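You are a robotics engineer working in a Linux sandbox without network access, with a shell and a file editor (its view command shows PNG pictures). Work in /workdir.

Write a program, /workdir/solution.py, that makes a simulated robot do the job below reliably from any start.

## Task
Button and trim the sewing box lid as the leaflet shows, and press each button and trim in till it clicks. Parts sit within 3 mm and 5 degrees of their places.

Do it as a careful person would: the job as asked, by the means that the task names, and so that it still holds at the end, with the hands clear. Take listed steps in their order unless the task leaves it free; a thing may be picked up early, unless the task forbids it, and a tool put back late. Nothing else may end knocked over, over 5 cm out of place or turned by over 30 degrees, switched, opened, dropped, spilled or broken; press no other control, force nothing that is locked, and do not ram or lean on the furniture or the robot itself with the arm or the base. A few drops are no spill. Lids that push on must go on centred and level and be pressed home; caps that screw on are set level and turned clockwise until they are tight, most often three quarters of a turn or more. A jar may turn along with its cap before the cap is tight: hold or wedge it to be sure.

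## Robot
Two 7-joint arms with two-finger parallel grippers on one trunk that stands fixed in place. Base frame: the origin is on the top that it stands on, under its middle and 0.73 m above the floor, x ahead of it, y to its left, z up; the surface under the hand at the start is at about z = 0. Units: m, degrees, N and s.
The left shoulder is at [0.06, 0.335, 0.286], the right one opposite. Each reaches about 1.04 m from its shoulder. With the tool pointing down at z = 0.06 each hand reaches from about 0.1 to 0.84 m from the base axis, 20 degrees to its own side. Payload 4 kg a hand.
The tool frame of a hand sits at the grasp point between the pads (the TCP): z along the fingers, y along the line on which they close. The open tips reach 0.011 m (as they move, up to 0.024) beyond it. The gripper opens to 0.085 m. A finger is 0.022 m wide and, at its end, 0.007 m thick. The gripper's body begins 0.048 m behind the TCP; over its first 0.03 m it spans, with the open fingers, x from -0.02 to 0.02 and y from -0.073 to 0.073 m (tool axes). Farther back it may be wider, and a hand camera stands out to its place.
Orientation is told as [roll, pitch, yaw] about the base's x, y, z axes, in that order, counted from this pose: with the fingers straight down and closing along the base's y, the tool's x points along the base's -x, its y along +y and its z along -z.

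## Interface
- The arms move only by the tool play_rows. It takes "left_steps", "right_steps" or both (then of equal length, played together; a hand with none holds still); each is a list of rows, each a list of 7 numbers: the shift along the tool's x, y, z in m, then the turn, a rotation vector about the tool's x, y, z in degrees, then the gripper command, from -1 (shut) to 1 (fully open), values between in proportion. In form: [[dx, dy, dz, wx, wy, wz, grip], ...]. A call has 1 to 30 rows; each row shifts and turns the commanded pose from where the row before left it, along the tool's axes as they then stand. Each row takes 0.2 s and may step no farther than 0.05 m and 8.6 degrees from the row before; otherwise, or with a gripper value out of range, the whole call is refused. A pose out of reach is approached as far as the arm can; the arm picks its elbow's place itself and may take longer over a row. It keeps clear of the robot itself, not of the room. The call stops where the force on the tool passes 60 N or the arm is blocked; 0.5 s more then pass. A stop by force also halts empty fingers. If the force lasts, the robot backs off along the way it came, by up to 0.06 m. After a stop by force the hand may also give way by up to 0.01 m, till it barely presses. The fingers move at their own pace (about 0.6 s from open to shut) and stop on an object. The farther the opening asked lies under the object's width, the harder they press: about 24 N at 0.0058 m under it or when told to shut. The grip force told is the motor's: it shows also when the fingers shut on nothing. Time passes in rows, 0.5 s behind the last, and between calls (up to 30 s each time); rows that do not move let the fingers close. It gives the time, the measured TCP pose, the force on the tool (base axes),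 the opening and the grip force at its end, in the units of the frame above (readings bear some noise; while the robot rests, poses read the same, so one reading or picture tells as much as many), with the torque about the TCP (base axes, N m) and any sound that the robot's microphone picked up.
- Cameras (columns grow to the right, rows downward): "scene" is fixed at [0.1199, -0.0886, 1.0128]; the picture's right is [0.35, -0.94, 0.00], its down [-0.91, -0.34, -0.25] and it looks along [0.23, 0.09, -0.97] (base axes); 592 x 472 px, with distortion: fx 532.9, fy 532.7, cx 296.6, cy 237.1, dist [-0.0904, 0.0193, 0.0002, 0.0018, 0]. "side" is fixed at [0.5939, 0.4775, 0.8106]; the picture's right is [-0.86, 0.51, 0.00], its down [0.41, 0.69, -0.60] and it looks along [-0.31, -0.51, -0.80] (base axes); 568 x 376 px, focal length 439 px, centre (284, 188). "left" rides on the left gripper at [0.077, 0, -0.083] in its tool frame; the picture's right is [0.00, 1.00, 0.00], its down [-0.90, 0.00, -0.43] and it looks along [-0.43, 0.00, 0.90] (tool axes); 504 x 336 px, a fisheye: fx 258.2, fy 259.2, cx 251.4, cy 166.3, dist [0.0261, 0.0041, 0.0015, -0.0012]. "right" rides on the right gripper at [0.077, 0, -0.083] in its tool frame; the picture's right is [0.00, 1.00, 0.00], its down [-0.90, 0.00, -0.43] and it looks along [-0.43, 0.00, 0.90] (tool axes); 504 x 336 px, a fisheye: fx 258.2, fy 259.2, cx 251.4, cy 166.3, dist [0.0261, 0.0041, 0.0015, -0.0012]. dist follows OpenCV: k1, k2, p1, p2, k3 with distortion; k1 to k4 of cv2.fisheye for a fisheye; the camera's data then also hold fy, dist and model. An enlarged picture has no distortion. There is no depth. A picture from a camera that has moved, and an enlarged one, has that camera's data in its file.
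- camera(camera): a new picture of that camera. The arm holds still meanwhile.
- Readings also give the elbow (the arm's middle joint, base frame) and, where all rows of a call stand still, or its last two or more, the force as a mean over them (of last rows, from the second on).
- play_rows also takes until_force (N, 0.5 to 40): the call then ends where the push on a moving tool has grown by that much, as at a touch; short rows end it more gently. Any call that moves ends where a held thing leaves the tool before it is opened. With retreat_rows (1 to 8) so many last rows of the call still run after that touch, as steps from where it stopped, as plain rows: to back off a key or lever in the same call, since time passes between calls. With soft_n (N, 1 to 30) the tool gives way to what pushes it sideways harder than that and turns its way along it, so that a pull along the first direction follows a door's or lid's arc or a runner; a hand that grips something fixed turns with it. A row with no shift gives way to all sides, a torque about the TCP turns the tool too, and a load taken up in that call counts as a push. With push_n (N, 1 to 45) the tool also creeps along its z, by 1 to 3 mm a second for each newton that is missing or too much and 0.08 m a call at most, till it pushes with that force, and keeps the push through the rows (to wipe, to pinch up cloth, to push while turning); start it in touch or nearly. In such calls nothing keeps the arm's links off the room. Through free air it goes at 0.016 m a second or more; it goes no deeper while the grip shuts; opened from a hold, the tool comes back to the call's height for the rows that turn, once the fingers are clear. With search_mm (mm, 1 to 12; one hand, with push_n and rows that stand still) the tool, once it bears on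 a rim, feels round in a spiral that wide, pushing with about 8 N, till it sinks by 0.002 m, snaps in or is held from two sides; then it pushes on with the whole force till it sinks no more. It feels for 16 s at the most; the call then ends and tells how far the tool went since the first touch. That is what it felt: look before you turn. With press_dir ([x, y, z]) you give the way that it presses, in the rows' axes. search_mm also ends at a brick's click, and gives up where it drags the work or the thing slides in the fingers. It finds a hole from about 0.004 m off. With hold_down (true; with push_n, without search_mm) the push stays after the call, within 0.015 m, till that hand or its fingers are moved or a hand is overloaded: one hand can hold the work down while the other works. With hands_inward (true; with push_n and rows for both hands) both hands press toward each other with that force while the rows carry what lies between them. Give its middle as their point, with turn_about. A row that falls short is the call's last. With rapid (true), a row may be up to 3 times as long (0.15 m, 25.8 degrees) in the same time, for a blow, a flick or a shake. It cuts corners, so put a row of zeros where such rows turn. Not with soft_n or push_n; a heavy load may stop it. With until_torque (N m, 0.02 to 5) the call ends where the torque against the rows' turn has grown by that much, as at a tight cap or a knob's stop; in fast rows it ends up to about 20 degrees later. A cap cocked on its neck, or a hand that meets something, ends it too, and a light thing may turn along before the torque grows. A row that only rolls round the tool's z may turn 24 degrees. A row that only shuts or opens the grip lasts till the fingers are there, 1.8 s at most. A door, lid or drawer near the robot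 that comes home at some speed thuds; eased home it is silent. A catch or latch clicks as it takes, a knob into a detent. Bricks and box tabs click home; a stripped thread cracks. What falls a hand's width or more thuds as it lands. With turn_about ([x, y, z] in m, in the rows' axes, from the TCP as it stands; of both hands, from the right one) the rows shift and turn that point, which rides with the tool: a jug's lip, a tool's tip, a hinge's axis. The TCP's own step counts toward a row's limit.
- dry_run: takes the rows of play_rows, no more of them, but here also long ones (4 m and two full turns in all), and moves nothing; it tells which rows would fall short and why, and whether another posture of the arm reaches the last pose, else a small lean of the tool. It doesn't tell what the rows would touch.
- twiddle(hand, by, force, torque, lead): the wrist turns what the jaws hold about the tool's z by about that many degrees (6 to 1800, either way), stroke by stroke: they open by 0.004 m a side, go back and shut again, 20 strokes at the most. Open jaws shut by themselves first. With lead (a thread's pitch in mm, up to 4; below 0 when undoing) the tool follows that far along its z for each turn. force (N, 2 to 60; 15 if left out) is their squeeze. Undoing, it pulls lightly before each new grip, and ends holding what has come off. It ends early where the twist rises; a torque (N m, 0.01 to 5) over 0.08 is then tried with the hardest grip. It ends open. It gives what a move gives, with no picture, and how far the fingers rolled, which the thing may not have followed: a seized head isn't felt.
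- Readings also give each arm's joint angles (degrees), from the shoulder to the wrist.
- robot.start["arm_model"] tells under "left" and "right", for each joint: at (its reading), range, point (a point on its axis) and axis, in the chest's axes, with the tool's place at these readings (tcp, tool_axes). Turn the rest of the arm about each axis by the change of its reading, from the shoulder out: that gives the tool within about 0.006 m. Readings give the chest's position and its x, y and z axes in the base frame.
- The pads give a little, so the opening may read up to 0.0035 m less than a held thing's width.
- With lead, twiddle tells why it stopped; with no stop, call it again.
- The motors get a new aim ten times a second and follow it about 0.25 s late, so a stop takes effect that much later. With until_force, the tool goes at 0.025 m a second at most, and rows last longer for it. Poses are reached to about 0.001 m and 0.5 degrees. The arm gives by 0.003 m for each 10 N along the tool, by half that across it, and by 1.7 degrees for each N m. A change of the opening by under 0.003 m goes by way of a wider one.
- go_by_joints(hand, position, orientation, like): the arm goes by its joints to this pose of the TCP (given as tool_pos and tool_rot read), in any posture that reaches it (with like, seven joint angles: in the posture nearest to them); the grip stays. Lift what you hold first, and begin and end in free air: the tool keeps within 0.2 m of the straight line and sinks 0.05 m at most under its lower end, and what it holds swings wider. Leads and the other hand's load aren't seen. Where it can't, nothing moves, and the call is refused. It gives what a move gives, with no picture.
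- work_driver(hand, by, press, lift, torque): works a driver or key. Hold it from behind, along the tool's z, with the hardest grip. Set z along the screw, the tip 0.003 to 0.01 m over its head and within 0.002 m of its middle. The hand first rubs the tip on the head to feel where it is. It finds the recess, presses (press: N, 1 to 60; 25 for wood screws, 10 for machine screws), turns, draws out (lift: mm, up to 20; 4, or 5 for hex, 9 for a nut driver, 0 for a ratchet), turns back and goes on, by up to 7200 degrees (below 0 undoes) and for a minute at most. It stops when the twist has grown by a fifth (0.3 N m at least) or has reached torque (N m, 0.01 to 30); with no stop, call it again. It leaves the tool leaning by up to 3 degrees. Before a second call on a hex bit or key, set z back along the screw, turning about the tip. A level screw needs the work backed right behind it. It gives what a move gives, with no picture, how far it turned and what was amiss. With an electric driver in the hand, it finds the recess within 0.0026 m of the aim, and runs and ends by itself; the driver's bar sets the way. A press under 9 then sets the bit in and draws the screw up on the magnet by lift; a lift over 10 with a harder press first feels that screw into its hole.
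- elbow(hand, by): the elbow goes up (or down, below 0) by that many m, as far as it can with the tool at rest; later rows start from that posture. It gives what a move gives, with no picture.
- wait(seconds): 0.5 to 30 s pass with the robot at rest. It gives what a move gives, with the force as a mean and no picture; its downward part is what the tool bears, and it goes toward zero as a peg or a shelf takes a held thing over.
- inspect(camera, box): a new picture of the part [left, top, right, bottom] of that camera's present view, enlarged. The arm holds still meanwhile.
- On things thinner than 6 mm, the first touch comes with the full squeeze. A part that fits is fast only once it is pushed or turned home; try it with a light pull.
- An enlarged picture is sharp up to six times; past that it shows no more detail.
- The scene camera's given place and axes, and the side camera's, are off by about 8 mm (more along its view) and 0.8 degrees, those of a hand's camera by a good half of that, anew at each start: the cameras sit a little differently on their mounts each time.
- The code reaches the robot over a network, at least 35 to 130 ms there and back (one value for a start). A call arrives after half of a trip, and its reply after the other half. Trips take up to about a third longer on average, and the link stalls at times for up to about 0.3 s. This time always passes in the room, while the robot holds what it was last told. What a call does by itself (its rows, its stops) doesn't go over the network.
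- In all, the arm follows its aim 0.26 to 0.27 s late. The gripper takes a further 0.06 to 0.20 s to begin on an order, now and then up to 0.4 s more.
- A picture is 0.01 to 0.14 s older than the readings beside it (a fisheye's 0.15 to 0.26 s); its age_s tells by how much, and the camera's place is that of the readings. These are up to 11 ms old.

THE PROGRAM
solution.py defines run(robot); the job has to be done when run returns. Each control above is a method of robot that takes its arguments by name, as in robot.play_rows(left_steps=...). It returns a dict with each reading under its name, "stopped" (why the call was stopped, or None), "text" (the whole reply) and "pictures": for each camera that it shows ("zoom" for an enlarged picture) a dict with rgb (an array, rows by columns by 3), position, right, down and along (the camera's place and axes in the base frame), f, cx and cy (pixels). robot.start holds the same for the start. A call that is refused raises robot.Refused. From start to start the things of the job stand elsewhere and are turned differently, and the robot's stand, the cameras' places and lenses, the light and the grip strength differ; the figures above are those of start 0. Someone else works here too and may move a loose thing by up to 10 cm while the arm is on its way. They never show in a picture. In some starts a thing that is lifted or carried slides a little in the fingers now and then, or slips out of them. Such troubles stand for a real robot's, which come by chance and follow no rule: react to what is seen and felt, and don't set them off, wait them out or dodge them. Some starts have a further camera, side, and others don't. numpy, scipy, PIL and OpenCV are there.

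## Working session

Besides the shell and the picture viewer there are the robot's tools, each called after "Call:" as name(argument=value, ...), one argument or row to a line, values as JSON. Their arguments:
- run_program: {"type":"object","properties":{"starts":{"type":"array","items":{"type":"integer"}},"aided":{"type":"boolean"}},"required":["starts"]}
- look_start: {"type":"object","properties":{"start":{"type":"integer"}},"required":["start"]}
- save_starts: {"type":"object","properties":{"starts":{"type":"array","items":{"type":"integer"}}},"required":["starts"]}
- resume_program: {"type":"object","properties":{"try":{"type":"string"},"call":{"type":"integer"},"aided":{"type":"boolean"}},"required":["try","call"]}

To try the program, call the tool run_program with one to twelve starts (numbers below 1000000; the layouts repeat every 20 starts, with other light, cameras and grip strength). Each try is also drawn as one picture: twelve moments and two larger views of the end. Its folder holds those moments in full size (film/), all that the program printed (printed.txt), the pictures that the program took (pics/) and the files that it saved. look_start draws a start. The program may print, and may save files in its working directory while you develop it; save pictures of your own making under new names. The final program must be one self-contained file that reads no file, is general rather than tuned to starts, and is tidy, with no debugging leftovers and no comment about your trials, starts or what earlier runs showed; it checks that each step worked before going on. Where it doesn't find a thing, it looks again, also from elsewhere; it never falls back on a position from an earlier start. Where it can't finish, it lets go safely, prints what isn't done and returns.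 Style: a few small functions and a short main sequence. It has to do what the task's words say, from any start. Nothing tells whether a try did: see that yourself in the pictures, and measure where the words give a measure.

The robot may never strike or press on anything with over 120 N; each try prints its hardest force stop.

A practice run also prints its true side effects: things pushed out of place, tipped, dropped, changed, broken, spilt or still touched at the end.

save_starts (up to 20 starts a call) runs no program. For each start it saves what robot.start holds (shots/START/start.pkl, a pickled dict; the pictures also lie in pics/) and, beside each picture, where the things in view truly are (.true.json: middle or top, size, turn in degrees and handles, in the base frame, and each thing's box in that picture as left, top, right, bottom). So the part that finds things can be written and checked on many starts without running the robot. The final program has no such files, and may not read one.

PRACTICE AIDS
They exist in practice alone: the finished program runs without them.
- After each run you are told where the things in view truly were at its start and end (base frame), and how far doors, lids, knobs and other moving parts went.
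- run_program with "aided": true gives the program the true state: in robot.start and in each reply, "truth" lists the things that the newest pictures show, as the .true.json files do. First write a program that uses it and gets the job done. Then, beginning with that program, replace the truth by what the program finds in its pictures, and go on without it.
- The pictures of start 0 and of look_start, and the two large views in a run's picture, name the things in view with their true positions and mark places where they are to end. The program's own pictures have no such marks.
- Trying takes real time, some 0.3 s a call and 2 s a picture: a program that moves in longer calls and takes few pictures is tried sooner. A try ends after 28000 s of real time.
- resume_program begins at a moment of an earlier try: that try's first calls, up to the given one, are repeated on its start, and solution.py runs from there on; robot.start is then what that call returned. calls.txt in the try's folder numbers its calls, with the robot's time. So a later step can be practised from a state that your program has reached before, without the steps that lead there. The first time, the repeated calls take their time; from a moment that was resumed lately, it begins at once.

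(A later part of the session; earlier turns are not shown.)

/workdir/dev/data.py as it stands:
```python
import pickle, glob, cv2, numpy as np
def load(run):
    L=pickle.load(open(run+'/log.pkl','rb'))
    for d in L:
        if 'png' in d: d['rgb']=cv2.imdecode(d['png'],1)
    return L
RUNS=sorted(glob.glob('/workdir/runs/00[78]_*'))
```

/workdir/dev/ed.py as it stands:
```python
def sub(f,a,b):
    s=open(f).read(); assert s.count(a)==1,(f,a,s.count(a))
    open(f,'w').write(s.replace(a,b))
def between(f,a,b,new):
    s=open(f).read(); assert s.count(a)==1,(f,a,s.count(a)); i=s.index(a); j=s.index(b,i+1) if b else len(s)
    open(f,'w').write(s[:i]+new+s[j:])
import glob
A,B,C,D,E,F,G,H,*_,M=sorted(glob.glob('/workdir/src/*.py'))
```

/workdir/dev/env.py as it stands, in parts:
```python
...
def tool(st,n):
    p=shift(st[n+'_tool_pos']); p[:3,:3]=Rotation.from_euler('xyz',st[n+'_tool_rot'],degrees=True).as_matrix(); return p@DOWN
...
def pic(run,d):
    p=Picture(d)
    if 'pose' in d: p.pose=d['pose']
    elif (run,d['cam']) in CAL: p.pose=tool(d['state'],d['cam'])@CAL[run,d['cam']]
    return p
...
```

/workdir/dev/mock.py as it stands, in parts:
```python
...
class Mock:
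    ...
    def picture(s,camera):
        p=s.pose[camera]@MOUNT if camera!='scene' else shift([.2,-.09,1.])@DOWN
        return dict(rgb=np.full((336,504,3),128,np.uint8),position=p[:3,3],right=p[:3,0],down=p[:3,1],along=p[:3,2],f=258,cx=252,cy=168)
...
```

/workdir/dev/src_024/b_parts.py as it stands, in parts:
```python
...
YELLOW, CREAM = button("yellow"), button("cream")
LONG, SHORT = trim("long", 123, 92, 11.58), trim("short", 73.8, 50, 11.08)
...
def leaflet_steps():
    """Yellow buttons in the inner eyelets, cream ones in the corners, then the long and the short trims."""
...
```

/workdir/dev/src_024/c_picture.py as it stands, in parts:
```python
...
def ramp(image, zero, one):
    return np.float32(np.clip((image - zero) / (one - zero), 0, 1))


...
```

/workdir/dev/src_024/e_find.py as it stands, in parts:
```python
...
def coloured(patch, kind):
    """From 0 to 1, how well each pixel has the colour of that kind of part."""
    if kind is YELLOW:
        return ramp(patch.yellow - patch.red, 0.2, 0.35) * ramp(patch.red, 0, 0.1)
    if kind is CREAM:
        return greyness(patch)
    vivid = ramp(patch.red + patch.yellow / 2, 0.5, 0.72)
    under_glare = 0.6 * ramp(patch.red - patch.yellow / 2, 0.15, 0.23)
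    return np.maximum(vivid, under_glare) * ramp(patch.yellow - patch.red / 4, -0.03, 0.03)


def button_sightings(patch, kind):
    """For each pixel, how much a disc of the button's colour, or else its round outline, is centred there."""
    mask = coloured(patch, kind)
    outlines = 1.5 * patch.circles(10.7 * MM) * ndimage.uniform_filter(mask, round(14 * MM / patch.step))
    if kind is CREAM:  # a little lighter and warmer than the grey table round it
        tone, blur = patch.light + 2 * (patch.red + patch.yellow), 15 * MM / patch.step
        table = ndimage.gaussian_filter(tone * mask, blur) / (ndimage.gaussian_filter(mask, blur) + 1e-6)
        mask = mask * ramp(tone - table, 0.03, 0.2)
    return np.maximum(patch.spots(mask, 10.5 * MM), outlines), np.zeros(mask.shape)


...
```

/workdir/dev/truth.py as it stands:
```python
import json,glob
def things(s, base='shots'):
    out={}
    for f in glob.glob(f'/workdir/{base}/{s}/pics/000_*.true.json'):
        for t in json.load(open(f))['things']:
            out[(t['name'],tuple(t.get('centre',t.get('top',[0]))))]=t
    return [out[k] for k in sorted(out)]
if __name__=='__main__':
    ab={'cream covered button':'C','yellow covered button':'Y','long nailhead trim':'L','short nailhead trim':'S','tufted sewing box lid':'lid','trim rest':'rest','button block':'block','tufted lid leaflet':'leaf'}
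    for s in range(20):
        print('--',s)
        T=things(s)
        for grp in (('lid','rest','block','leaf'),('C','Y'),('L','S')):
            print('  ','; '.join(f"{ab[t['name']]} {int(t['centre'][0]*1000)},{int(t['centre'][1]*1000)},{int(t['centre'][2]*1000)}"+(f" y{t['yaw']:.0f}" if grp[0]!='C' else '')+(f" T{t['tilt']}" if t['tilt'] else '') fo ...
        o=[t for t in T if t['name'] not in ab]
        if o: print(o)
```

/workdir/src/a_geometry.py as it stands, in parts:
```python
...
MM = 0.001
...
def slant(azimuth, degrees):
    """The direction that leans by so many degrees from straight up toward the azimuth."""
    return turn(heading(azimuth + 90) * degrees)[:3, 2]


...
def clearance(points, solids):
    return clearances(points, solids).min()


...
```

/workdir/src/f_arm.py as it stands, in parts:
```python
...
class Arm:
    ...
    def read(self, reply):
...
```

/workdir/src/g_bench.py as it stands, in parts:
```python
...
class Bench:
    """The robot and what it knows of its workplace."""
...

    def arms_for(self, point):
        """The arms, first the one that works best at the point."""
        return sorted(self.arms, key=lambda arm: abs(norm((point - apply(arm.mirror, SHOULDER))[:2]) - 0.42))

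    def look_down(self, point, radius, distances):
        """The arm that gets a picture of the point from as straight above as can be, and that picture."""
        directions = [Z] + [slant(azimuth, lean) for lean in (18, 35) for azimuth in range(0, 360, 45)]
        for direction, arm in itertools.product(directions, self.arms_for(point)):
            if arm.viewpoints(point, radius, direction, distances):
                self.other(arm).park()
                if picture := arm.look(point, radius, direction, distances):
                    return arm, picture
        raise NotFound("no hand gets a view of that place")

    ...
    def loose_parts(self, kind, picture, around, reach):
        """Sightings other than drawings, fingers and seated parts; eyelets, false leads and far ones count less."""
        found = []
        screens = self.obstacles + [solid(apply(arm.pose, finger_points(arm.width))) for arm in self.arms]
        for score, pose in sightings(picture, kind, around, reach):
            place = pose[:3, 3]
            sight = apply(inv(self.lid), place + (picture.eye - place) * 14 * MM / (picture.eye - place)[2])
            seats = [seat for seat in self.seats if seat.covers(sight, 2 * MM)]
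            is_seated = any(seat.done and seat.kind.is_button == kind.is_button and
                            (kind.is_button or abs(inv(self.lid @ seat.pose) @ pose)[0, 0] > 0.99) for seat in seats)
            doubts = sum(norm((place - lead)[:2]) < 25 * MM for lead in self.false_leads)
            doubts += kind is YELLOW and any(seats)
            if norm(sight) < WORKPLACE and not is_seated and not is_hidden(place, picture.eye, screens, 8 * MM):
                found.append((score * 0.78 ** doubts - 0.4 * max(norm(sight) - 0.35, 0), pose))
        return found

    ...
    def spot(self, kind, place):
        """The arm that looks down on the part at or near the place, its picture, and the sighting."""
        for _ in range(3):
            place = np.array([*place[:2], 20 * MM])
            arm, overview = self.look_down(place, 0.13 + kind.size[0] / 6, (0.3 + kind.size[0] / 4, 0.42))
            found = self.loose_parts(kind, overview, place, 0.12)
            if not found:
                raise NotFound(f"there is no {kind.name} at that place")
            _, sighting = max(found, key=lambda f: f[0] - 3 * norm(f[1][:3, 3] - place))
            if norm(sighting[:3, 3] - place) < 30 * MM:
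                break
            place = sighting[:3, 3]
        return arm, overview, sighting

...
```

```bash
cd /workdir && cp -r src dev/src_029 && cat > dev/e_030.py <<'EOF'
exec(open('dev/ed.py').read())
sub(E,"ramp(patch.yellow - patch.red, 0.2, 0.35) * ramp(patch.red, 0, 0.1)","ramp(patch.yellow - patch.red, 0.2, 0.35) * ramp(patch.red, -0.12, -0.02)")
sub(E,"ramp(patch.yellow - patch.red / 4, -0.03, 0.03)","ramp(patch.yellow - patch.red / 3, -0.11, -0.05)")
sub(E,"""    if kind is CREAM:  # a little lighter and warmer than the grey table round it
        tone, blur = patch.light + 2 * (patch.red + patch.yellow), 15 * MM / patch.step
        table = ndimage.gaussian_filter(tone * mask, blur) / (ndimage.gaussian_filter(mask, blur) + 1e-6)
        mask = mask * ramp(tone - table, 0.03, 0.2)
""","""    if kind is CREAM:  # a little lighter and warmer than the grey round it, or with no grey round it
        tone, blur = patch.light + 2 * (patch.red + patch.yellow), 15 * MM / patch.step
        grey = ndimage.gaussian_filter(mask, blur) + 1e-6
        table = ndimage.gaussian_filter(tone * mask, blur) / grey
        mask = mask * np.maximum(ramp(tone - table, 0.03, 0.2), ramp(grey, 0.4, 0.3))
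""")
sub(G,"""    def arms_for(self, point):""","""    def false_leads_at(self, place):
        return sum(norm((place - lead)[:2]) < 25 * MM for lead in self.false_leads)

    def arms_for(self, point):""")
sub(G,"""    def look_down(self, point, radius, distances):
        \"\"\"The arm that gets a picture of the point from as straight above as can be, and that picture.\"\"\"
        directions = [Z] + [slant(azimuth, lean) for lean in (18, 35) for azimuth in range(0, 360, 45)]
        for direction, arm in itertools.product(directions, self.arms_for(point)):
""","""    def look_down(self, point, radius, distances, attempt=0):
        \"\"\"An arm and its picture of the point: from straight above if it can, and at later attempts from elsewhere.\"\"\"
        directions = [Z] + [slant(azimuth, lean) for lean in (18, 35) for azimuth in range(0, 360, 45)]
        views, first = [*itertools.product(directions, self.arms_for(point))], 11 * attempt % 18
        for direction, arm in views[first:] + views[:first]:
""")
sub(G,"""        \"\"\"Sightings other than drawings, fingers and seated parts; eyelets, false leads and far ones count less.\"\"\"""","""        \"\"\"Sightings other than drawings, fingers and seated parts; doubtful and far ones count less.\"\"\"""")
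sub(G,"""            doubts = sum(norm((place - lead)[:2]) < 25 * MM for lead in self.false_leads)
            doubts += kind is YELLOW and any(seats)
""","""            may_be_eyelet, may_be_edge = kind is YELLOW and any(seats), clearance(place[None], screens) < 12 * MM
            doubts = self.false_leads_at(place) + may_be_eyelet + may_be_edge
""")
sub(G,"""        for _ in range(3):
            place = np.array([*place[:2], 20 * MM])
            arm, overview = self.look_down(place, 0.13 + kind.size[0] / 6, (0.3 + kind.size[0] / 4, 0.42))
""","""        radius, distances = 0.13 + kind.size[0] / 6, (0.3 + kind.size[0] / 4, 0.42)
        for _ in range(3):
            place = np.array([*place[:2], 20 * MM])
            arm, overview = self.look_down(place, radius, distances, self.false_leads_at(place))
""")
EOF
python3 dev/e_030.py; awk 'length>120' src/*.py
cat runs/029_start*/trace.txt | grep SETBACK | grep -v INJECTED | sed 's/^\[[^]]*\] //' | cut -c1-80 | sort | uniq -c | sort -rn | head -30; grep -B12 "does not go in" runs/029_start209/trace.txt | cut -c1-150
```

```text
     34 examine SETBACK what lies there is no loose cream button
     17 drag SETBACK the cream button cannot be reached
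     16 examine SETBACK what lies there is no loose short trim
     15 examine SETBACK there is no short trim at that place
     14 examine SETBACK what lies there is no loose yellow button
     10 examine SETBACK there is no cream button at that place
      8 examine SETBACK there is no yellow button at that place
      8 examine SETBACK there is no long trim at that place
      7 travel SETBACK it found no way there; nothing moved right [133.7 120.1 114.1] le
      7 drag SETBACK the yellow button cannot be reached
      3 travel SETBACK it found no way there; nothing moved right [ 76.4 125.  141.8] le
      3 pick SETBACK the fingers met something on their way to the yellow button
      3 STEP FAILED SETBACK no further cream button could be fitted
      2 travel SETBACK it found no way there; nothing moved right [174.8  97.9 134.7] le
      2 pick SETBACK the fingers met something on their way to the cream button
      2 drag SETBACK way [86.2 23.1  0. ] lid-frame [ 23.1 -86.2   0. ]
      1 travel SETBACK there is no free way right [219.7 189.4 157.7] lean 2 yaw 150 -> 
      1 travel SETBACK there is no free way left [442.3 221.9 105.8] lean 0 yaw 0 -> [58
      1 travel SETBACK it found no way there; nothing moved right [278.5  93.9 155.4] le
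      1 travel SETBACK it found no way there; nothing moved right [157.  106.2 130. ] le
      1 travel SETBACK it found no way there; nothing moved left [346.9 260.6 212.7] lea
      1 travel SETBACK it found no way there; nothing moved left [ 186.9 -123.2  147.3] 
      1 pick SETBACK the short trim slipped out of the fingers
      1 pick SETBACK the long trim is not where it was
      1 pick SETBACK the fingers did not get the yellow button
      1 pick SETBACK the fingers did not get the short trim
      1 pick SETBACK the fingers did not get the cream button
      1 pick SETBACK the cream button slipped out of the fingers
      1 lay_down SETBACK the yellow button slipped out of the fingers
      1 insert SETBACK the long trim slipped out of the fingers
[1452 2787s]    search: None
[1452 2787s] push_in False off [-5.6  3.6  8. ] 8
[1457 2799s] measure_lid [ 356.2 -175. ] 89.96
[1461 2809s] sees_hole True
[1464 2816s]     right stop: in row 12 (right hand): force as w | heard None [ 438.6 -174.6   60.4] F [0.8, 1.0, 0.8] w 0.0141
[1465 2833s]    search: None
[1465 2833s] push_in False off [-6.9  2.8  7.4] 8
[1470 2845s] measure_lid [ 356.2 -174.8] 89.97
[1474 2855s] sees_hole True
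[1477 2862s]     right stop: in row 12 (right hand): force as w | heard None [ 273.  -175.6   60. ] F [-0.8, -0.6, 1.3] w 0.0141
[1478 2879s]    search: None
[1478 2879s] push_in False off [1.8 5.7 6.6] 8
[1478 2879s] insert SETBACK the long trim does not go in
```

```bash
cd /workdir && cat src/*.py > solution.py && python3 -m pyflakes solution.py 2>&1 | head; OMP_NUM_THREADS=1 timeout 550 python3 dev/mock.py 100 113 2>&1 | tail -8; md5sum solution.py; cp solution.py dev/final_030.py
```

```text
python3.13: No module named pyflakes
100 12 seated 362 calls 26 s | All buttons and trims are pressed home. 
113 12 seated 348 calls 28 s | All buttons and trims are pressed home. 
405818fe26313a179c8104268cf1df9d  solution.py
```

```bash
cd /workdir && cat > dev/t.py <<'EOF'
# exercises loose_parts/look_down with real pictures
exec(open('/workdir/dev/env.py').read())
L={d['call']:d for d in load('/workdir/runs/029_start213') if d['call'] in (98,1131,1132,1181)}
class A: pass
for c,kind,around,reach in ((98,YELLOW,[.216,-.059,.02],.12),(1131,CREAM,[.36,-.1,.02],.32),(1132,CREAM,[.36,-.35,.02],.32),(1132,SHORT,[.36,-.35,.02],.32)):
    d=L[c]; b=Bench.__new__(Bench); b.seats=sum(leaflet_steps(),[]); b.lid=d['lid']; b.obstacles=d['obstacles']; b.false_leads=[np.array([.216,-.059,.02])]
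    for s,x in zip(b.seats,d['done']): s.done=x
    b.arms=[]
    for n in('left','right'):
        a=A(); a.pose=tool(d['state'],n); a.width=d['state'][n+'_gripper_width']; b.arms.append(a)
    print(kind.name,[(round(float(s),2),(p[:2,3]*1000).round().tolist()) for s,p in sorted(b.loose_parts(kind,pic('',d),np.array(around),reach),key=lambda x:-x[0])[:5]])
EOF
python3 dev/t.py
```

```text
yellow button [(0.71, [215.0, -59.0]), (0.44, [127.0, 55.0]), (0.27, [315.0, -150.0]), (0.26, [315.0, -79.0])]
cream button [(0.63, [663.0, -415.0]), (0.43, [322.0, -352.0]), (0.4, [538.0, -295.0]), (0.39, [431.0, -271.0]), (0.38, [429.0, -384.0])]
cream button [(0.71, [662.0, -415.0]), (0.44, [323.0, -352.0]), (0.4, [538.0, -295.0]), (0.38, [430.0, -384.0]), (0.38, [432.0, -311.0])]
short trim [(1.07, [382.0, -370.0]), (1.04, [384.0, -290.0]), (0.82, [337.0, -332.0]), (0.77, [334.0, -249.0]), (0.73, [442.0, -330.0])]
```

Call:
run_program(
  starts=[120,121,122,123,124,125,126,127,128,129],
  aided=false,
)

```text
start 120: the program ran to its end; ended at 896 s after 495 calls; force stops 0; side effects: none; picture: runs/030_start120/film.png
truly, at the start (base frame, m): tufted sewing box lid middle [0.335, -0.07, 0.019], turned 87.0 degrees; cream covered button middle [0.176, 0.203, 0.014], turned -100.0 degrees; yellow covered button middle [0.18, -0.1, 0.014], turned -174.0 degrees; cream covered button middle [0.439, 0.271, 0.014], turned -32.0 degrees; cream covered button middle [0.202, 0.174, 0.014], turned 15.0 degrees; yellow covered button middle [0.593, 0.163, 0.014], turned -102.0 degrees; cream covered button middle [0.499, 0.159, 0.014], turned -20.0 degrees; yellow covered button middle [0.483, 0.046, 0.014], turned 143.0 degrees; yellow covered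 button middle [0.383, 0.161, 0.02], turned -90.0 degrees; long nailhead trim middle [0.483, -0.121, 0.01], turned -89.0 degrees; long nailhead trim middle [0.378, -0.334, 0.017], turned 4.0 degrees; short nailhead trim middle [0.375, -0.294, 0.017], turned -86.0 degrees; short nailhead trim middle [0.451, -0.382, 0.014], turned 95.0 degrees; button block middle [0.356, 0.135, 0.01], turned -90.0 degrees; tufted lid leaflet middle [0.625, -0.09, 0.133], turned -90.0 degrees; cross stretcher middle [0.381, 0.345, 0.006], turned -90.0 degrees
truly, at the end (base frame, m): tufted sewing box lid middle [0.335, -0.07, 0.019], turned 87.0 degrees; cream covered button middle [0.297, 0.002, 0.028], turned -101.0 degrees; yellow covered button middle [0.293, -0.068, 0.028], turned 177.0 degrees; cream covered button middle [0.381, -0.002, 0.028], turned -33.0 degrees; cream covered button middle [0.29, -0.138, 0.028], turned 79.0 degrees; yellow covered button middle [0.337, -0.035, 0.028], turned -104.0 degrees; cream covered button middle [0.374, -0.142, 0.028], turned -25.0 degrees; yellow covered button middle [0.334, -0.105, 0.028], turned 145.0 degrees; yellow covered button middle [0.377, -0.072, 0.028], turned -92.0 degrees; long nailhead trim middle [0.253, -0.066, 0.027], turned -93.0 degrees; long nailhead trim middle [0.418, -0.074, 0.027], turned 87.0 degrees; short nailhead trim middle [0.341, 0.048, 0.027], turned -93.0 degrees; short nailhead trim middle [0.33, -0.188, 0.027], turned 87.0 degrees; blue remnant middle [0.31, -0.51, 0.013], its own corners [[0.208, -0.428, 0.005], [0.234, -0.59, 0.001], [0.364, -0.6, 0.001], [0.371, -0.431, 0.001]], 38% lying open; side stretcher middle [0.331, 0.565, 0.012], turned -90.0 degrees; short footstool rail middle [0.406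, 0.58, 0.01], turned -90.0 degrees
All buttons and trims are pressed home.

start 121: the program ran to its end; ended at 1078 s after 593 calls; force stops 0; side effects: none; picture: runs/030_start121/film.png
truly, at the start (base frame, m): tufted sewing box lid middle [0.356, -0.175, 0.019], turned -90.0 degrees; cream covered button middle [0.124, -0.096, 0.014], turned -58.0 degrees; yellow covered button middle [0.204, -0.174, 0.014], turned -21.0 degrees; cream covered button middle [0.223, 0.017, 0.014], turned 87.0 degrees; cream covered button middle [0.503, -0.201, 0.014], turned 11.0 degrees; yellow covered button middle [0.516, 0.052, 0.014], turned -71.0 degrees; cream covered button middle [0.143, -0.188, 0.014], turned -105.0 degrees; yellow covered button middle [0.5, 0.002, 0.014], turned -14.0 degrees; yellow covered button middle [0.436, 0.127, 0.014], turned 163.0 degrees; long nailhead trim middle [0.347, -0.345, 0.017], turned 4.0 degrees; long nailhead trim middle [0.353, -0.425, 0.017], turned 4.0 degrees; short nailhead trim middle [0.35, -0.385, 0.017], turned -86.0 degrees; short nailhead trim middle [0.406, -0.51, 0.01], turned 81.0 degrees; tufted lid leaflet middle [0.63, -0.194, 0.133], turned -90.0 degrees; trim rest middle [0.351, -0.405, 0.008], turned -86.0 degrees; button block middle [0.356, 0.035, 0.01], turned -90.0 degrees
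truly, at the end (base frame, m): tufted sewing box lid middle [0.356, -0.175, 0.019], turned -90.0 degrees; cream covered button middle [0.314, -0.245, 0.028], turned -60.0 degrees; yellow covered button middle [0.314, -0.175, 0.028], turned -12.0 degrees; cream covered button middle [0.398, -0.245, 0.028], turned -5.0 degrees; cream covered button middle [0.398, -0.105, 0.028], turned 16.0 degrees; yellow covered button middle [0.356, -0.14, 0.028], turned -70.0 degrees; cream covered button middle [0.314, -0.105, 0.028], turned -107.0 degrees; yellow covered button middle [0.398, -0.175, 0.028], turned 76.0 degrees; yellow covered button middle [0.356, -0.21, 0.028], turned 165.0 degrees; long nailhead trim middle [0.273, -0.175, 0.027], turned 90.0 degrees; long nailhead trim middle [0.439, -0.175, 0.027], turned 90.0 degrees; short nailhead trim middle [0.356, -0.057, 0.027], turned -90.0 degrees; short nailhead trim middle [0.356, -0.293, 0.027], turned 90.0 degrees; brass toe cup middle [0.331, 0.579, 0.009], turned -90.0 degrees; blue remnant middle [0.31, -0.61, 0.013], its own corners [[0.208, -0.528, 0.005], [0.234, -0.69, 0.001], [0.364, -0.7, 0.001], [0.371, -0.531, 0.001]], 38% lying open; brass toe cup middle [0.331, 0.636, 0.009], turned -90.0 degrees
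Looking again: the fingers did not get the yellow button.
All buttons and trims are pressed home.

start 122: the program ran to its end; ended at 952 s after 532 calls; force stops 0; side effects: none; picture: runs/030_start122/film.png
truly, at the start (base frame, m): tufted sewing box lid middle [0.38, -0.157, 0.019], turned -88.0 degrees; cream covered button middle [0.136, -0.031, 0.014], turned 38.0 degrees; yellow covered button middle [0.435, 0.119, 0.014], turned 144.0 degrees; cream covered button middle [0.181, 0.041, 0.014], turned 151.0 degrees; cream covered button middle [0.16, -0.135, 0.014], turned 93.0 degrees; yellow covered button middle [0.374, 0.134, 0.014], turned -63.0 degrees; cream covered button middle [0.251, -0.185, 0.014], turned -69.0 degrees; yellow covered button middle [0.534, 0.046, 0.014], turned 154.0 degrees; yellow covered button middle [0.196, -0.203, 0.014], turned 134.0 degrees; long nailhead trim middle [0.326, -0.332, 0.017], turned 9.0 degrees; long nailhead trim middle [0.338, -0.411, 0.017], turned 9.0 degrees; short nailhead trim middle [0.332, -0.371, 0.017], turned -81.0 degrees; short nailhead trim middle [0.415, -0.449, 0.014], turned -87.0 degrees; button block middle [0.356, 0.035, 0.01], turned -90.0 degrees; red remnant middle [0.506, -0.609, 0.013], its own corners [[0.442, -0.546, 0.001], [0.417, -0.666, 0.003], [0.566, -0.694, 0.001], [0.598, -0.535, 0.009]], 39% lying open; blue remnant middle [0.31, -0.61, 0.013], its own corners [[0.208, -0.528, 0.005], [0.234, -0.69, 0.001], [0.364, -0.7, 0.001], [0.371, -0.531, 0.001]], 38% lying open
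truly, at the end (base frame, m): tufted sewing box lid middle [0.381, -0.157, 0.019], turned -88.0 degrees; cream covered button middle [0.342, -0.229, 0.028], turned 44.0 degrees; yellow covered button middle [0.382, -0.192, 0.028], turned 143.0 degrees; cream covered button middle [0.42, -0.086, 0.028], turned 153.0 degrees; cream covered button middle [0.336, -0.089, 0.028], turned 97.0 degrees; yellow covered button middle [0.423, -0.156, 0.028], turned -63.0 degrees; cream covered button middle [0.426, -0.226, 0.028], turned -64.0 degrees; yellow covered button middle [0.379, -0.123, 0.028], turned 154.0 degrees; yellow covered button middle [0.339, -0.159, 0.028], turned 136.0 degrees; long nailhead trim middle [0.298, -0.161, 0.027], turned 92.0 degrees; long nailhead trim middle [0.464, -0.154, 0.027], turned 92.0 degrees; short nailhead trim middle [0.376, -0.04, 0.027], turned 92.0 degrees; short nailhead trim middle [0.386, -0.275, 0.027], turned -88.0 degrees; brass toe cup middle [0.331, 0.579, 0.009], turned -90.0 degrees; blue remnant middle [0.31, -0.61, 0.013], its own corners [[0.208, -0.528, 0.005], [0.234, -0.69, 0.001], [0.364, -0.7, 0.001], [0.371, -0.531, 0.001]], 38% lying open; brass toe cup middle [0.331, 0.636, 0.009], turned -90.0 degrees
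Looking again: the short trim slipped out of the fingers.
All buttons and trims are pressed home.

start 123: the program ran to its end; ended at 1134 s after 613 calls; force stops 0; side effects: none; picture: runs/030_start123/film.png
truly, at the start (base frame, m): tufted sewing box lid middle [0.348, -0.174, 0.019], turned -86.0 degrees; cream covered button middle [0.123, -0.169, 0.014], turned -119.0 degrees; yellow covered button middle [0.204, -0.122, 0.014], turned 47.0 degrees; cream covered button middle [0.303, 0.105, 0.014], turned 154.0 degrees; cream covered button middle [0.551, 0.043, 0.014], turned 78.0 degrees; yellow covered button middle [0.453, 0.098, 0.014], turned -106.0 degrees; cream covered button middle [0.178, -0.019, 0.014], turned 88.0 degrees; yellow covered button middle [0.481, -0.066, 0.014], turned 63.0 degrees; yellow covered button middle [0.502, 0.045, 0.014], turned 16.0 degrees; long nailhead trim middle [0.366, -0.345, 0.017], turned 0.0 degrees; long nailhead trim middle [0.366, -0.425, 0.017], turned 0.0 degrees; short nailhead trim middle [0.366, -0.385, 0.017], turned -90.0 degrees; short nailhead trim middle [0.436, -0.471, 0.014], turned 91.0 degrees; tufted lid leaflet middle [0.614, -0.218, 0.133], turned -90.0 degrees; red remnant middle [0.506, -0.609, 0.013], its own corners [[0.442, -0.546, 0.001], [0.417, -0.666, 0.003], [0.566, -0.694, 0.001], [0.598, -0.535, 0.009]], 39% lying open; blue remnant middle [0.31, -0.61, 0.013], its own corners [[0.208, -0.528, 0.005], [0.234, -0.69, 0.001], [0.364, -0.7, 0.001], [0.371, -0.531, 0.001]], 38% lying open
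truly, at the end (base frame, m): tufted sewing box lid middle [0.348, -0.174, 0.019], turned -86.0 degrees; cream covered button middle [0.301, -0.107, 0.028], turned -113.0 degrees; yellow covered button middle [0.306, -0.177, 0.028], turned 50.0 degrees; cream covered button middle [0.385, -0.101, 0.028], turned 160.0 degrees; cream covered button middle [0.395, -0.241, 0.028], turned 83.0 degrees; yellow covered button middle [0.35, -0.209, 0.028], turned -100.0 degrees; cream covered button middle [0.311, -0.247, 0.028], turned 96.0 degrees; yellow covered button middle [0.346, -0.139, 0.028], turned -22.0 degrees; yellow covered button middle [0.39, -0.171, 0.028], turned 80.0 degrees; long nailhead trim middle [0.431, -0.168, 0.027], turned 94.0 degrees; long nailhead trim middle [0.265, -0.179, 0.027], turned -86.0 degrees; short nailhead trim middle [0.34, -0.056, 0.027], turned -86.0 degrees; short nailhead trim middle [0.356, -0.292, 0.027], turned 94.0 degrees; blue remnant middle [0.31, -0.61, 0.013], its own corners [[0.208, -0.528, 0.005], [0.234, -0.69, 0.001], [0.364, -0.7, 0.001], [0.371, -0.531, 0.001]], 38% lying open; side stretcher middle [0.331, 0.465, 0.012], turned -90.0 degrees; short footstool rail middle [0.406, 0.48, 0.01], turned -90.0 degrees
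Looking again: the fingers did not get the yellow button.
Looking again: the long trim does not go in.
All buttons and trims are pressed home.

start 124: the program ran to its end; ended at 1068 s after 591 calls; force stops 0; side effects: none; picture: runs/030_start124/film.png
truly, at the start (base frame, m): tufted sewing box lid middle [0.353, -0.13, 0.019], turned -92.0 degrees; cream covered button middle [0.098, 0.001, 0.014], turned 162.0 degrees; yellow covered button middle [0.518, 0.153, 0.014], turned -106.0 degrees; cream covered button middle [0.162, 0.135, 0.014], turned -42.0 degrees; cream covered button middle [0.118, -0.079, 0.014], turned -108.0 degrees; yellow covered button middle [0.361, 0.163, 0.014], turned 174.0 degrees; cream covered button middle [0.491, -0.038, 0.014], turned 17.0 degrees; yellow covered button middle [0.445, 0.173, 0.014], turned -117.0 degrees; yellow covered button middle [0.221, 0.022, 0.014], turned -27.0 degrees; long nailhead trim middle [0.388, -0.3, 0.017], turned -2.0 degrees; long nailhead trim middle [0.386, -0.38, 0.017], turned -2.0 degrees; short nailhead trim middle [0.387, -0.34, 0.017], turned -92.0 degrees; short nailhead trim middle [0.385, -0.42, 0.017], turned -92.0 degrees; red remnant middle [0.506, -0.559, 0.013], its own corners [[0.442, -0.496, 0.001], [0.416, -0.616, 0.003], [0.566, -0.644, 0.001], [0.598, -0.486, 0.009]], 39% lying open; tufted lid leaflet middle [0.625, -0.14, 0.133], turned -90.0 degrees; blue remnant middle [0.31, -0.56, 0.013], its own corners [[0.208, -0.478, 0.005], [0.234, -0.641, 0.001], [0.364, -0.651, 0.001], [0.371, -0.481, 0.001]], 38% lying open
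truly, at the end (base frame, m): tufted sewing box lid middle [0.354, -0.13, 0.019], turned -92.0 degrees; cream covered button middle [0.393, -0.201, 0.028], turned 76.0 degrees; yellow covered button middle [0.395, -0.131, 0.028], turned -106.0 degrees; cream covered button middle [0.398, -0.062, 0.028], turned -43.0 degrees; cream covered button middle [0.309, -0.198, 0.028], turned -112.0 degrees; yellow covered button middle [0.312, -0.129, 0.028], turned 174.0 degrees; cream covered button middle [0.314, -0.059, 0.028], turned 15.0 degrees; yellow covered button middle [0.352, -0.165, 0.028], turned -122.0 degrees; yellow covered button middle [0.355, -0.095, 0.028], turned -33.0 degrees; long nailhead trim middle [0.436, -0.133, 0.027], turned 88.0 degrees; long nailhead trim middle [0.271, -0.127, 0.027], turned 88.0 degrees; short nailhead trim middle [0.349, -0.248, 0.027], turned -92.0 degrees; short nailhead trim middle [0.358, -0.012, 0.027], turned -92.0 degrees; blue remnant middle [0.31, -0.56, 0.013], its own corners [[0.208, -0.478, 0.005], [0.234, -0.641, 0.001], [0.364, -0.651, 0.001], [0.371, -0.481, 0.001]], 38% lying open; side stretcher middle [0.331, 0.515, 0.012], turned -90.0 degrees; brass toe cup middle [0.331, 0.629, 0.009], turned -90.0 degrees
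Looking again: what lies there is no loose cream button.
All buttons and trims are pressed home.

start 125: the program ran to its end; ended at 1117 s after 607 calls; force stops 0; side effects: none; picture: runs/030_start125/film.png
truly, at the start (base frame, m): tufted sewing box lid middle [0.356, -0.175, 0.019], turned -90.0 degrees; cream covered button middle [0.478, -0.015, 0.014], turned 103.0 degrees; yellow covered button middle [0.433, -0.022, 0.011], turned 174.0 degrees; cream covered button middle [0.194, -0.051, 0.014], turned 65.0 degrees; cream covered button middle [0.385, -0.008, 0.019], turned 141.0 degrees; yellow covered button middle [0.205, -0.16, 0.014], turned 0.0 degrees; cream covered button middle [0.506, 0.052, 0.014], turned -30.0 degrees; yellow covered button middle [0.109, -0.05, 0.014], turned 45.0 degrees; yellow covered button middle [0.182, -0.202, 0.014], turned 119.0 degrees; long nailhead trim middle [0.361, -0.345, 0.017], turned 0.0 degrees; long nailhead trim middle [0.36, -0.425, 0.017], turned 0.0 degrees; short nailhead trim middle [0.36, -0.385, 0.017], turned -90.0 degrees; short nailhead trim middle [0.36, -0.465, 0.017], turned -90.0 degrees; tufted lid leaflet middle [0.626, -0.224, 0.133], turned -89.0 degrees; red remnant middle [0.506, -0.609, 0.013], its own corners [[0.442, -0.546, 0.001], [0.417, -0.666, 0.003], [0.566, -0.694, 0.001], [0.598, -0.535, 0.009]], 39% lying open; trim rest middle [0.36, -0.405, 0.008], turned -90.0 degrees
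truly, at the end (base frame, m): tufted sewing box lid middle [0.356, -0.175, 0.019], turned -90.0 degrees; cream covered button middle [0.398, -0.245, 0.028], turned 102.0 degrees; yellow covered button middle [0.398, -0.175, 0.028], turned 165.0 degrees; cream covered button middle [0.314, -0.245, 0.028], turned 57.0 degrees; cream covered button middle [0.398, -0.105, 0.028], turned 144.0 degrees; yellow covered button middle [0.356, -0.21, 0.028], turned -1.0 degrees; cream covered button middle [0.314, -0.105, 0.028], turned -31.0 degrees; yellow covered button middle [0.356, -0.14, 0.028], turned 45.0 degrees; yellow covered button middle [0.314, -0.175, 0.028], turned 120.0 degrees; long nailhead trim middle [0.439, -0.175, 0.027], turned 90.0 degrees; long nailhead trim middle [0.273, -0.175, 0.027], turned 90.0 degrees; short nailhead trim middle [0.356, -0.057, 0.027], turned -90.0 degrees; short nailhead trim middle [0.356, -0.293, 0.027], turned 90.0 degrees; brass toe cup middle [0.331, 0.579, 0.009], turned -90.0 degrees; blue remnant middle [0.31, -0.61, 0.013], its own corners [[0.208, -0.528, 0.005], [0.234, -0.69, 0.001], [0.364, -0.7, 0.001], [0.371, -0.531, 0.001]], 38% lying open; brass toe cup middle [0.331, 0.636, 0.009], turned -90.0 degrees
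Looking again: the short trim slipped out of the fingers.
Looking again: the fingers met something on their way to the short trim.
All buttons and trims are pressed home.

start 126: the program ran to its end; ended at 1120 s after 613 calls; force stops 0; side effects: none; picture: runs/030_start126/film.png
truly, at the start (base frame, m): tufted sewing box lid middle [0.362, -0.181, 0.019], turned -88.0 degrees; cream covered button middle [0.365, 0.177, 0.014], turned 11.0 degrees; yellow covered button middle [0.199, 0.058, 0.014], turned 27.0 degrees; cream covered button middle [0.431, -0.022, 0.014], turned 24.0 degrees; cream covered button middle [0.173, -0.129, 0.014], turned 0.0 degrees; yellow covered button middle [0.546, 0.07, 0.014], turned 90.0 degrees; cream covered button middle [0.193, -0.186, 0.014], turned -118.0 degrees; yellow covered button middle [0.169, -0.083, 0.014], turned -1.0 degrees; yellow covered button middle [0.501, 0.097, 0.014], turned -82.0 degrees; long nailhead trim middle [0.355, -0.348, 0.017], turned 3.0 degrees; long nailhead trim middle [0.359, -0.428, 0.017], turned 3.0 degrees; short nailhead trim middle [0.357, -0.388, 0.017], turned -87.0 degrees; short nailhead trim middle [0.36, -0.468, 0.017], turned -87.0 degrees; tufted lid leaflet middle [0.61, -0.207, 0.133], turned -89.0 degrees; red remnant middle [0.506, -0.609, 0.013], its own corners [[0.442, -0.546, 0.001], [0.416, -0.666, 0.003], [0.566, -0.694, 0.001], [0.598, -0.536, 0.009]], 39% lying open; trim rest middle [0.358, -0.408, 0.008], turned -87.0 degrees
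truly, at the end (base frame, m): tufted sewing box lid middle [0.362, -0.181, 0.019], turned -88.0 degrees; cream covered button middle [0.406, -0.249, 0.028], turned 17.0 degrees; yellow covered button middle [0.361, -0.146, 0.028], turned 27.0 degrees; cream covered button middle [0.402, -0.11, 0.028], turned 21.0 degrees; cream covered button middle [0.318, -0.112, 0.028], turned 0.0 degrees; yellow covered button middle [0.363, -0.216, 0.028], turned 91.0 degrees; cream covered button middle [0.322, -0.252, 0.028], turned -118.0 degrees; yellow covered button middle [0.32, -0.182, 0.028], turned 1.0 degrees; yellow covered button middle [0.404, -0.18, 0.028], turned 101.0 degrees; long nailhead trim middle [0.279, -0.183, 0.027], turned 92.0 degrees; long nailhead trim middle [0.445, -0.178, 0.027], turned 92.0 degrees; short nailhead trim middle [0.359, -0.063, 0.027], turned -88.0 degrees; short nailhead trim middle [0.365, -0.299, 0.027], turned 92.0 degrees; brass toe cup middle [0.331, 0.579, 0.009], turned -90.0 degrees; blue remnant middle [0.31, -0.61, 0.013], its own corners [[0.208, -0.528, 0.005], [0.234, -0.691, 0.001], [0.364, -0.701, 0.001], [0.371, -0.531, 0.001]], 38% lying open; brass toe cup middle [0.331, 0.636, 0.009], turned -90.0 degrees
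Looking again: the yellow button slipped out of the fingers.
Looking again: what lies there is no loose yellow button.
Looking again: the yellow button slipped out of the fingers.
All buttons and trims are pressed home.

start 127: the program ran to its end; ended at 1026 s after 554 calls; force stops 0; side effects: none; picture: runs/030_start127/film.png
truly, at the start (base frame, m): tufted sewing box lid middle [0.356, -0.075, 0.019], turned -90.0 degrees; cream covered button middle [0.21, 0.087, 0.014], turned 72.0 degrees; yellow covered button middle [0.373, 0.192, 0.014], turned -51.0 degrees; cream covered button middle [0.162, -0.017, 0.014], turned -112.0 degrees; cream covered button middle [0.484, 0.085, 0.014], turned -176.0 degrees; yellow covered button middle [0.492, -0.161, 0.014], turned -106.0 degrees; cream covered button middle [0.076, 0.049, 0.014], turned 27.0 degrees; yellow covered button middle [0.506, 0.216, 0.014], turned -89.0 degrees; yellow covered button middle [0.273, 0.2, 0.014], turned -32.0 degrees; long nailhead trim middle [0.382, -0.25, 0.017], turned 1.0 degrees; long nailhead trim middle [0.384, -0.33, 0.017], turned 1.0 degrees; short nailhead trim middle [0.383, -0.29, 0.017], turned -89.0 degrees; short nailhead trim middle [0.385, -0.369, 0.017], turned -89.0 degrees; tufted lid leaflet middle [0.625, -0.09, 0.133], turned -90.0 degrees; red remnant middle [0.506, -0.509, 0.013], its own corners [[0.442, -0.446, 0.001], [0.416, -0.566, 0.003], [0.566, -0.594, 0.001], [0.598, -0.436, 0.009]], 39% lying open; blue remnant middle [0.31, -0.51, 0.013], its own corners [[0.208, -0.428, 0.005], [0.234, -0.591, 0.001], [0.364, -0.601, 0.001], [0.371, -0.431, 0.001]], 38% lying open
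truly, at the end (base frame, m): tufted sewing box lid middle [0.356, -0.075, 0.019], turned -90.0 degrees; cream covered button middle [0.398, -0.005, 0.028], turned 77.0 degrees; yellow covered button middle [0.356, -0.11, 0.028], turned 45.0 degrees; cream covered button middle [0.314, -0.145, 0.028], turned -107.0 degrees; cream covered button middle [0.314, -0.005, 0.028], turned -89.0 degrees; yellow covered button middle [0.398, -0.075, 0.028], turned -105.0 degrees; cream covered button middle [0.398, -0.145, 0.028], turned -64.0 degrees; yellow covered button middle [0.314, -0.075, 0.028], turned -88.0 degrees; yellow covered button middle [0.356, -0.04, 0.028], turned -31.0 degrees; long nailhead trim middle [0.273, -0.075, 0.027], turned 90.0 degrees; long nailhead trim middle [0.439, -0.075, 0.027], turned 90.0 degrees; short nailhead trim middle [0.356, -0.193, 0.027], turned -90.0 degrees; short nailhead trim middle [0.356, 0.043, 0.027], turned -90.0 degrees; blue remnant middle [0.31, -0.51, 0.013], its own corners [[0.208, -0.428, 0.005], [0.234, -0.591, 0.001], [0.364, -0.601, 0.001], [0.371, -0.431, 0.001]], 38% lying open; side stretcher middle [0.331, 0.565, 0.012], turned -90.0 degrees; short footstool rail middle [0.406, 0.58, 0.01], turned -90.0 degrees
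Looking again: the cream button is not where it was.
All buttons and trims are pressed home.

start 128: the program ran to its end; ended at 964 s after 525 calls; force stops 0; side effects: none; picture: runs/030_start128/film.png
truly, at the start (base frame, m): tufted sewing box lid middle [0.356, -0.125, 0.019], turned -90.0 degrees; cream covered button middle [0.229, 0.067, 0.014], turned 139.0 degrees; yellow covered button middle [0.485, 0.184, 0.014], turned 75.0 degrees; cream covered button middle [0.222, -0.083, 0.014], turned -128.0 degrees; cream covered button middle [0.312, 0.029, 0.014], turned -174.0 degrees; yellow covered button middle [0.153, 0.04, 0.014], turned -40.0 degrees; cream covered button middle [0.346, 0.183, 0.014], turned -73.0 degrees; yellow covered button middle [0.49, -0.008, 0.014], turned 126.0 degrees; yellow covered button middle [0.435, 0.2, 0.014], turned 166.0 degrees; long nailhead trim middle [0.49, -0.17, 0.01], turned 97.0 degrees; long nailhead trim middle [0.358, -0.378, 0.017], turned -1.0 degrees; short nailhead trim middle [0.359, -0.338, 0.017], turned -91.0 degrees; short nailhead trim middle [0.358, -0.418, 0.017], turned -91.0 degrees; trim rest middle [0.359, -0.358, 0.008], turned -91.0 degrees; tufted lid leaflet middle [0.625, -0.14, 0.133], turned -90.0 degrees; red remnant middle [0.506, -0.559, 0.013], its own corners [[0.442, -0.496, 0.001], [0.417, -0.616, 0.003], [0.566, -0.644, 0.001], [0.598, -0.485, 0.009]], 39% lying open
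truly, at the end (base frame, m): tufted sewing box lid middle [0.356, -0.125, 0.019], turned -90.0 degrees; cream covered button middle [0.398, -0.055, 0.028], turned 140.0 degrees; yellow covered button middle [0.356, -0.16, 0.028], turned 76.0 degrees; cream covered button middle [0.398, -0.195, 0.028], turned -132.0 degrees; cream covered button middle [0.314, -0.195, 0.028], turned -178.0 degrees; yellow covered button middle [0.356, -0.09, 0.028], turned -45.0 degrees; cream covered button middle [0.314, -0.055, 0.028], turned 150.0 degrees; yellow covered button middle [0.314, -0.125, 0.028], turned 120.0 degrees; yellow covered button middle [0.398, -0.125, 0.028], turned 164.0 degrees; long nailhead trim middle [0.273, -0.125, 0.027], turned 90.0 degrees; long nailhead trim middle [0.439, -0.125, 0.027], turned 90.0 degrees; short nailhead trim middle [0.356, -0.007, 0.027], turned -90.0 degrees; short nailhead trim middle [0.356, -0.243, 0.027], turned -90.0 degrees; blue remnant middle [0.31, -0.56, 0.013], its own corners [[0.208, -0.478, 0.005], [0.234, -0.64, 0.001], [0.364, -0.65, 0.001], [0.371, -0.481, 0.001]], 38% lying open; side stretcher middle [0.331, 0.515, 0.012], turned -90.0 degrees; brass toe cup middle [0.331, 0.629, 0.009], turned -90.0 degrees
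All buttons and trims are pressed home.

start 129: the program ran to its end; ended at 1093 s after 588 calls; force stops 0; side effects: none; picture: runs/030_start129/film.png
truly, at the start (base frame, m): tufted sewing box lid middle [0.356, -0.175, 0.019], turned -90.0 degrees; cream covered button middle [0.485, -0.167, 0.014], turned 113.0 degrees; yellow covered button middle [0.551, 0.078, 0.014], turned 46.0 degrees; cream covered button middle [0.386, -0.031, 0.011], turned -1.0 degrees; cream covered button middle [0.177, 0.006, 0.014], turned -126.0 degrees; yellow covered button middle [0.229, -0.085, 0.014], turned -58.0 degrees; cream covered button middle [0.484, -0.214, 0.014], turned 179.0 degrees; yellow covered button middle [0.436, 0.144, 0.014], turned 89.0 degrees; yellow covered button middle [0.501, -0.041, 0.014], turned 110.0 degrees; long nailhead trim middle [0.356, -0.346, 0.017], turned -2.0 degrees; long nailhead trim middle [0.353, -0.426, 0.017], turned -2.0 degrees; short nailhead trim middle [0.355, -0.386, 0.017], turned -92.0 degrees; short nailhead trim middle [0.286, -0.477, 0.014], turned 96.0 degrees; button block middle [0.344, 0.071, 0.01], turned -89.0 degrees; blue remnant middle [0.31, -0.61, 0.013], its own corners [[0.208, -0.528, 0.005], [0.234, -0.69, 0.001], [0.364, -0.7, 0.001], [0.371, -0.531, 0.001]], 38% lying open; red remnant middle [0.506, -0.609, 0.013], its own corners [[0.442, -0.546, 0.001], [0.417, -0.666, 0.003], [0.566, -0.694, 0.001], [0.598, -0.535, 0.009]], 39% lying open
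truly, at the end (base frame, m): tufted sewing box lid middle [0.356, -0.175, 0.019], turned -90.0 degrees; cream covered button middle [0.314, -0.245, 0.028], turned 117.0 degrees; yellow covered button middle [0.356, -0.21, 0.028], turned 47.0 degrees; cream covered button middle [0.398, -0.245, 0.028], turned -165.0 degrees; cream covered button middle [0.314, -0.105, 0.028], turned -120.0 degrees; yellow covered button middle [0.314, -0.175, 0.028], turned -30.0 degrees; cream covered button middle [0.398, -0.105, 0.028], turned -179.0 degrees; yellow covered button middle [0.398, -0.175, 0.028], turned 88.0 degrees; yellow covered button middle [0.356, -0.14, 0.028], turned 103.0 degrees; long nailhead trim middle [0.439, -0.175, 0.027], turned 90.0 degrees; long nailhead trim middle [0.273, -0.175, 0.027], turned 90.0 degrees; short nailhead trim middle [0.356, -0.293, 0.027], turned -90.0 degrees; short nailhead trim middle [0.355, -0.057, 0.027], turned -90.0 degrees; brass toe cup middle [0.331, 0.579, 0.009], turned -90.0 degrees; blue remnant middle [0.31, -0.61, 0.013], its own corners [[0.208, -0.528, 0.005], [0.234, -0.69, 0.001], [0.364, -0.7, 0.001], [0.371, -0.531, 0.001]], 38% lying open; brass toe cup middle [0.331, 0.636, 0.009], turned -90.0 degrees
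Looking again: the fingers did not get the yellow button.
All buttons and trims are pressed home.
```

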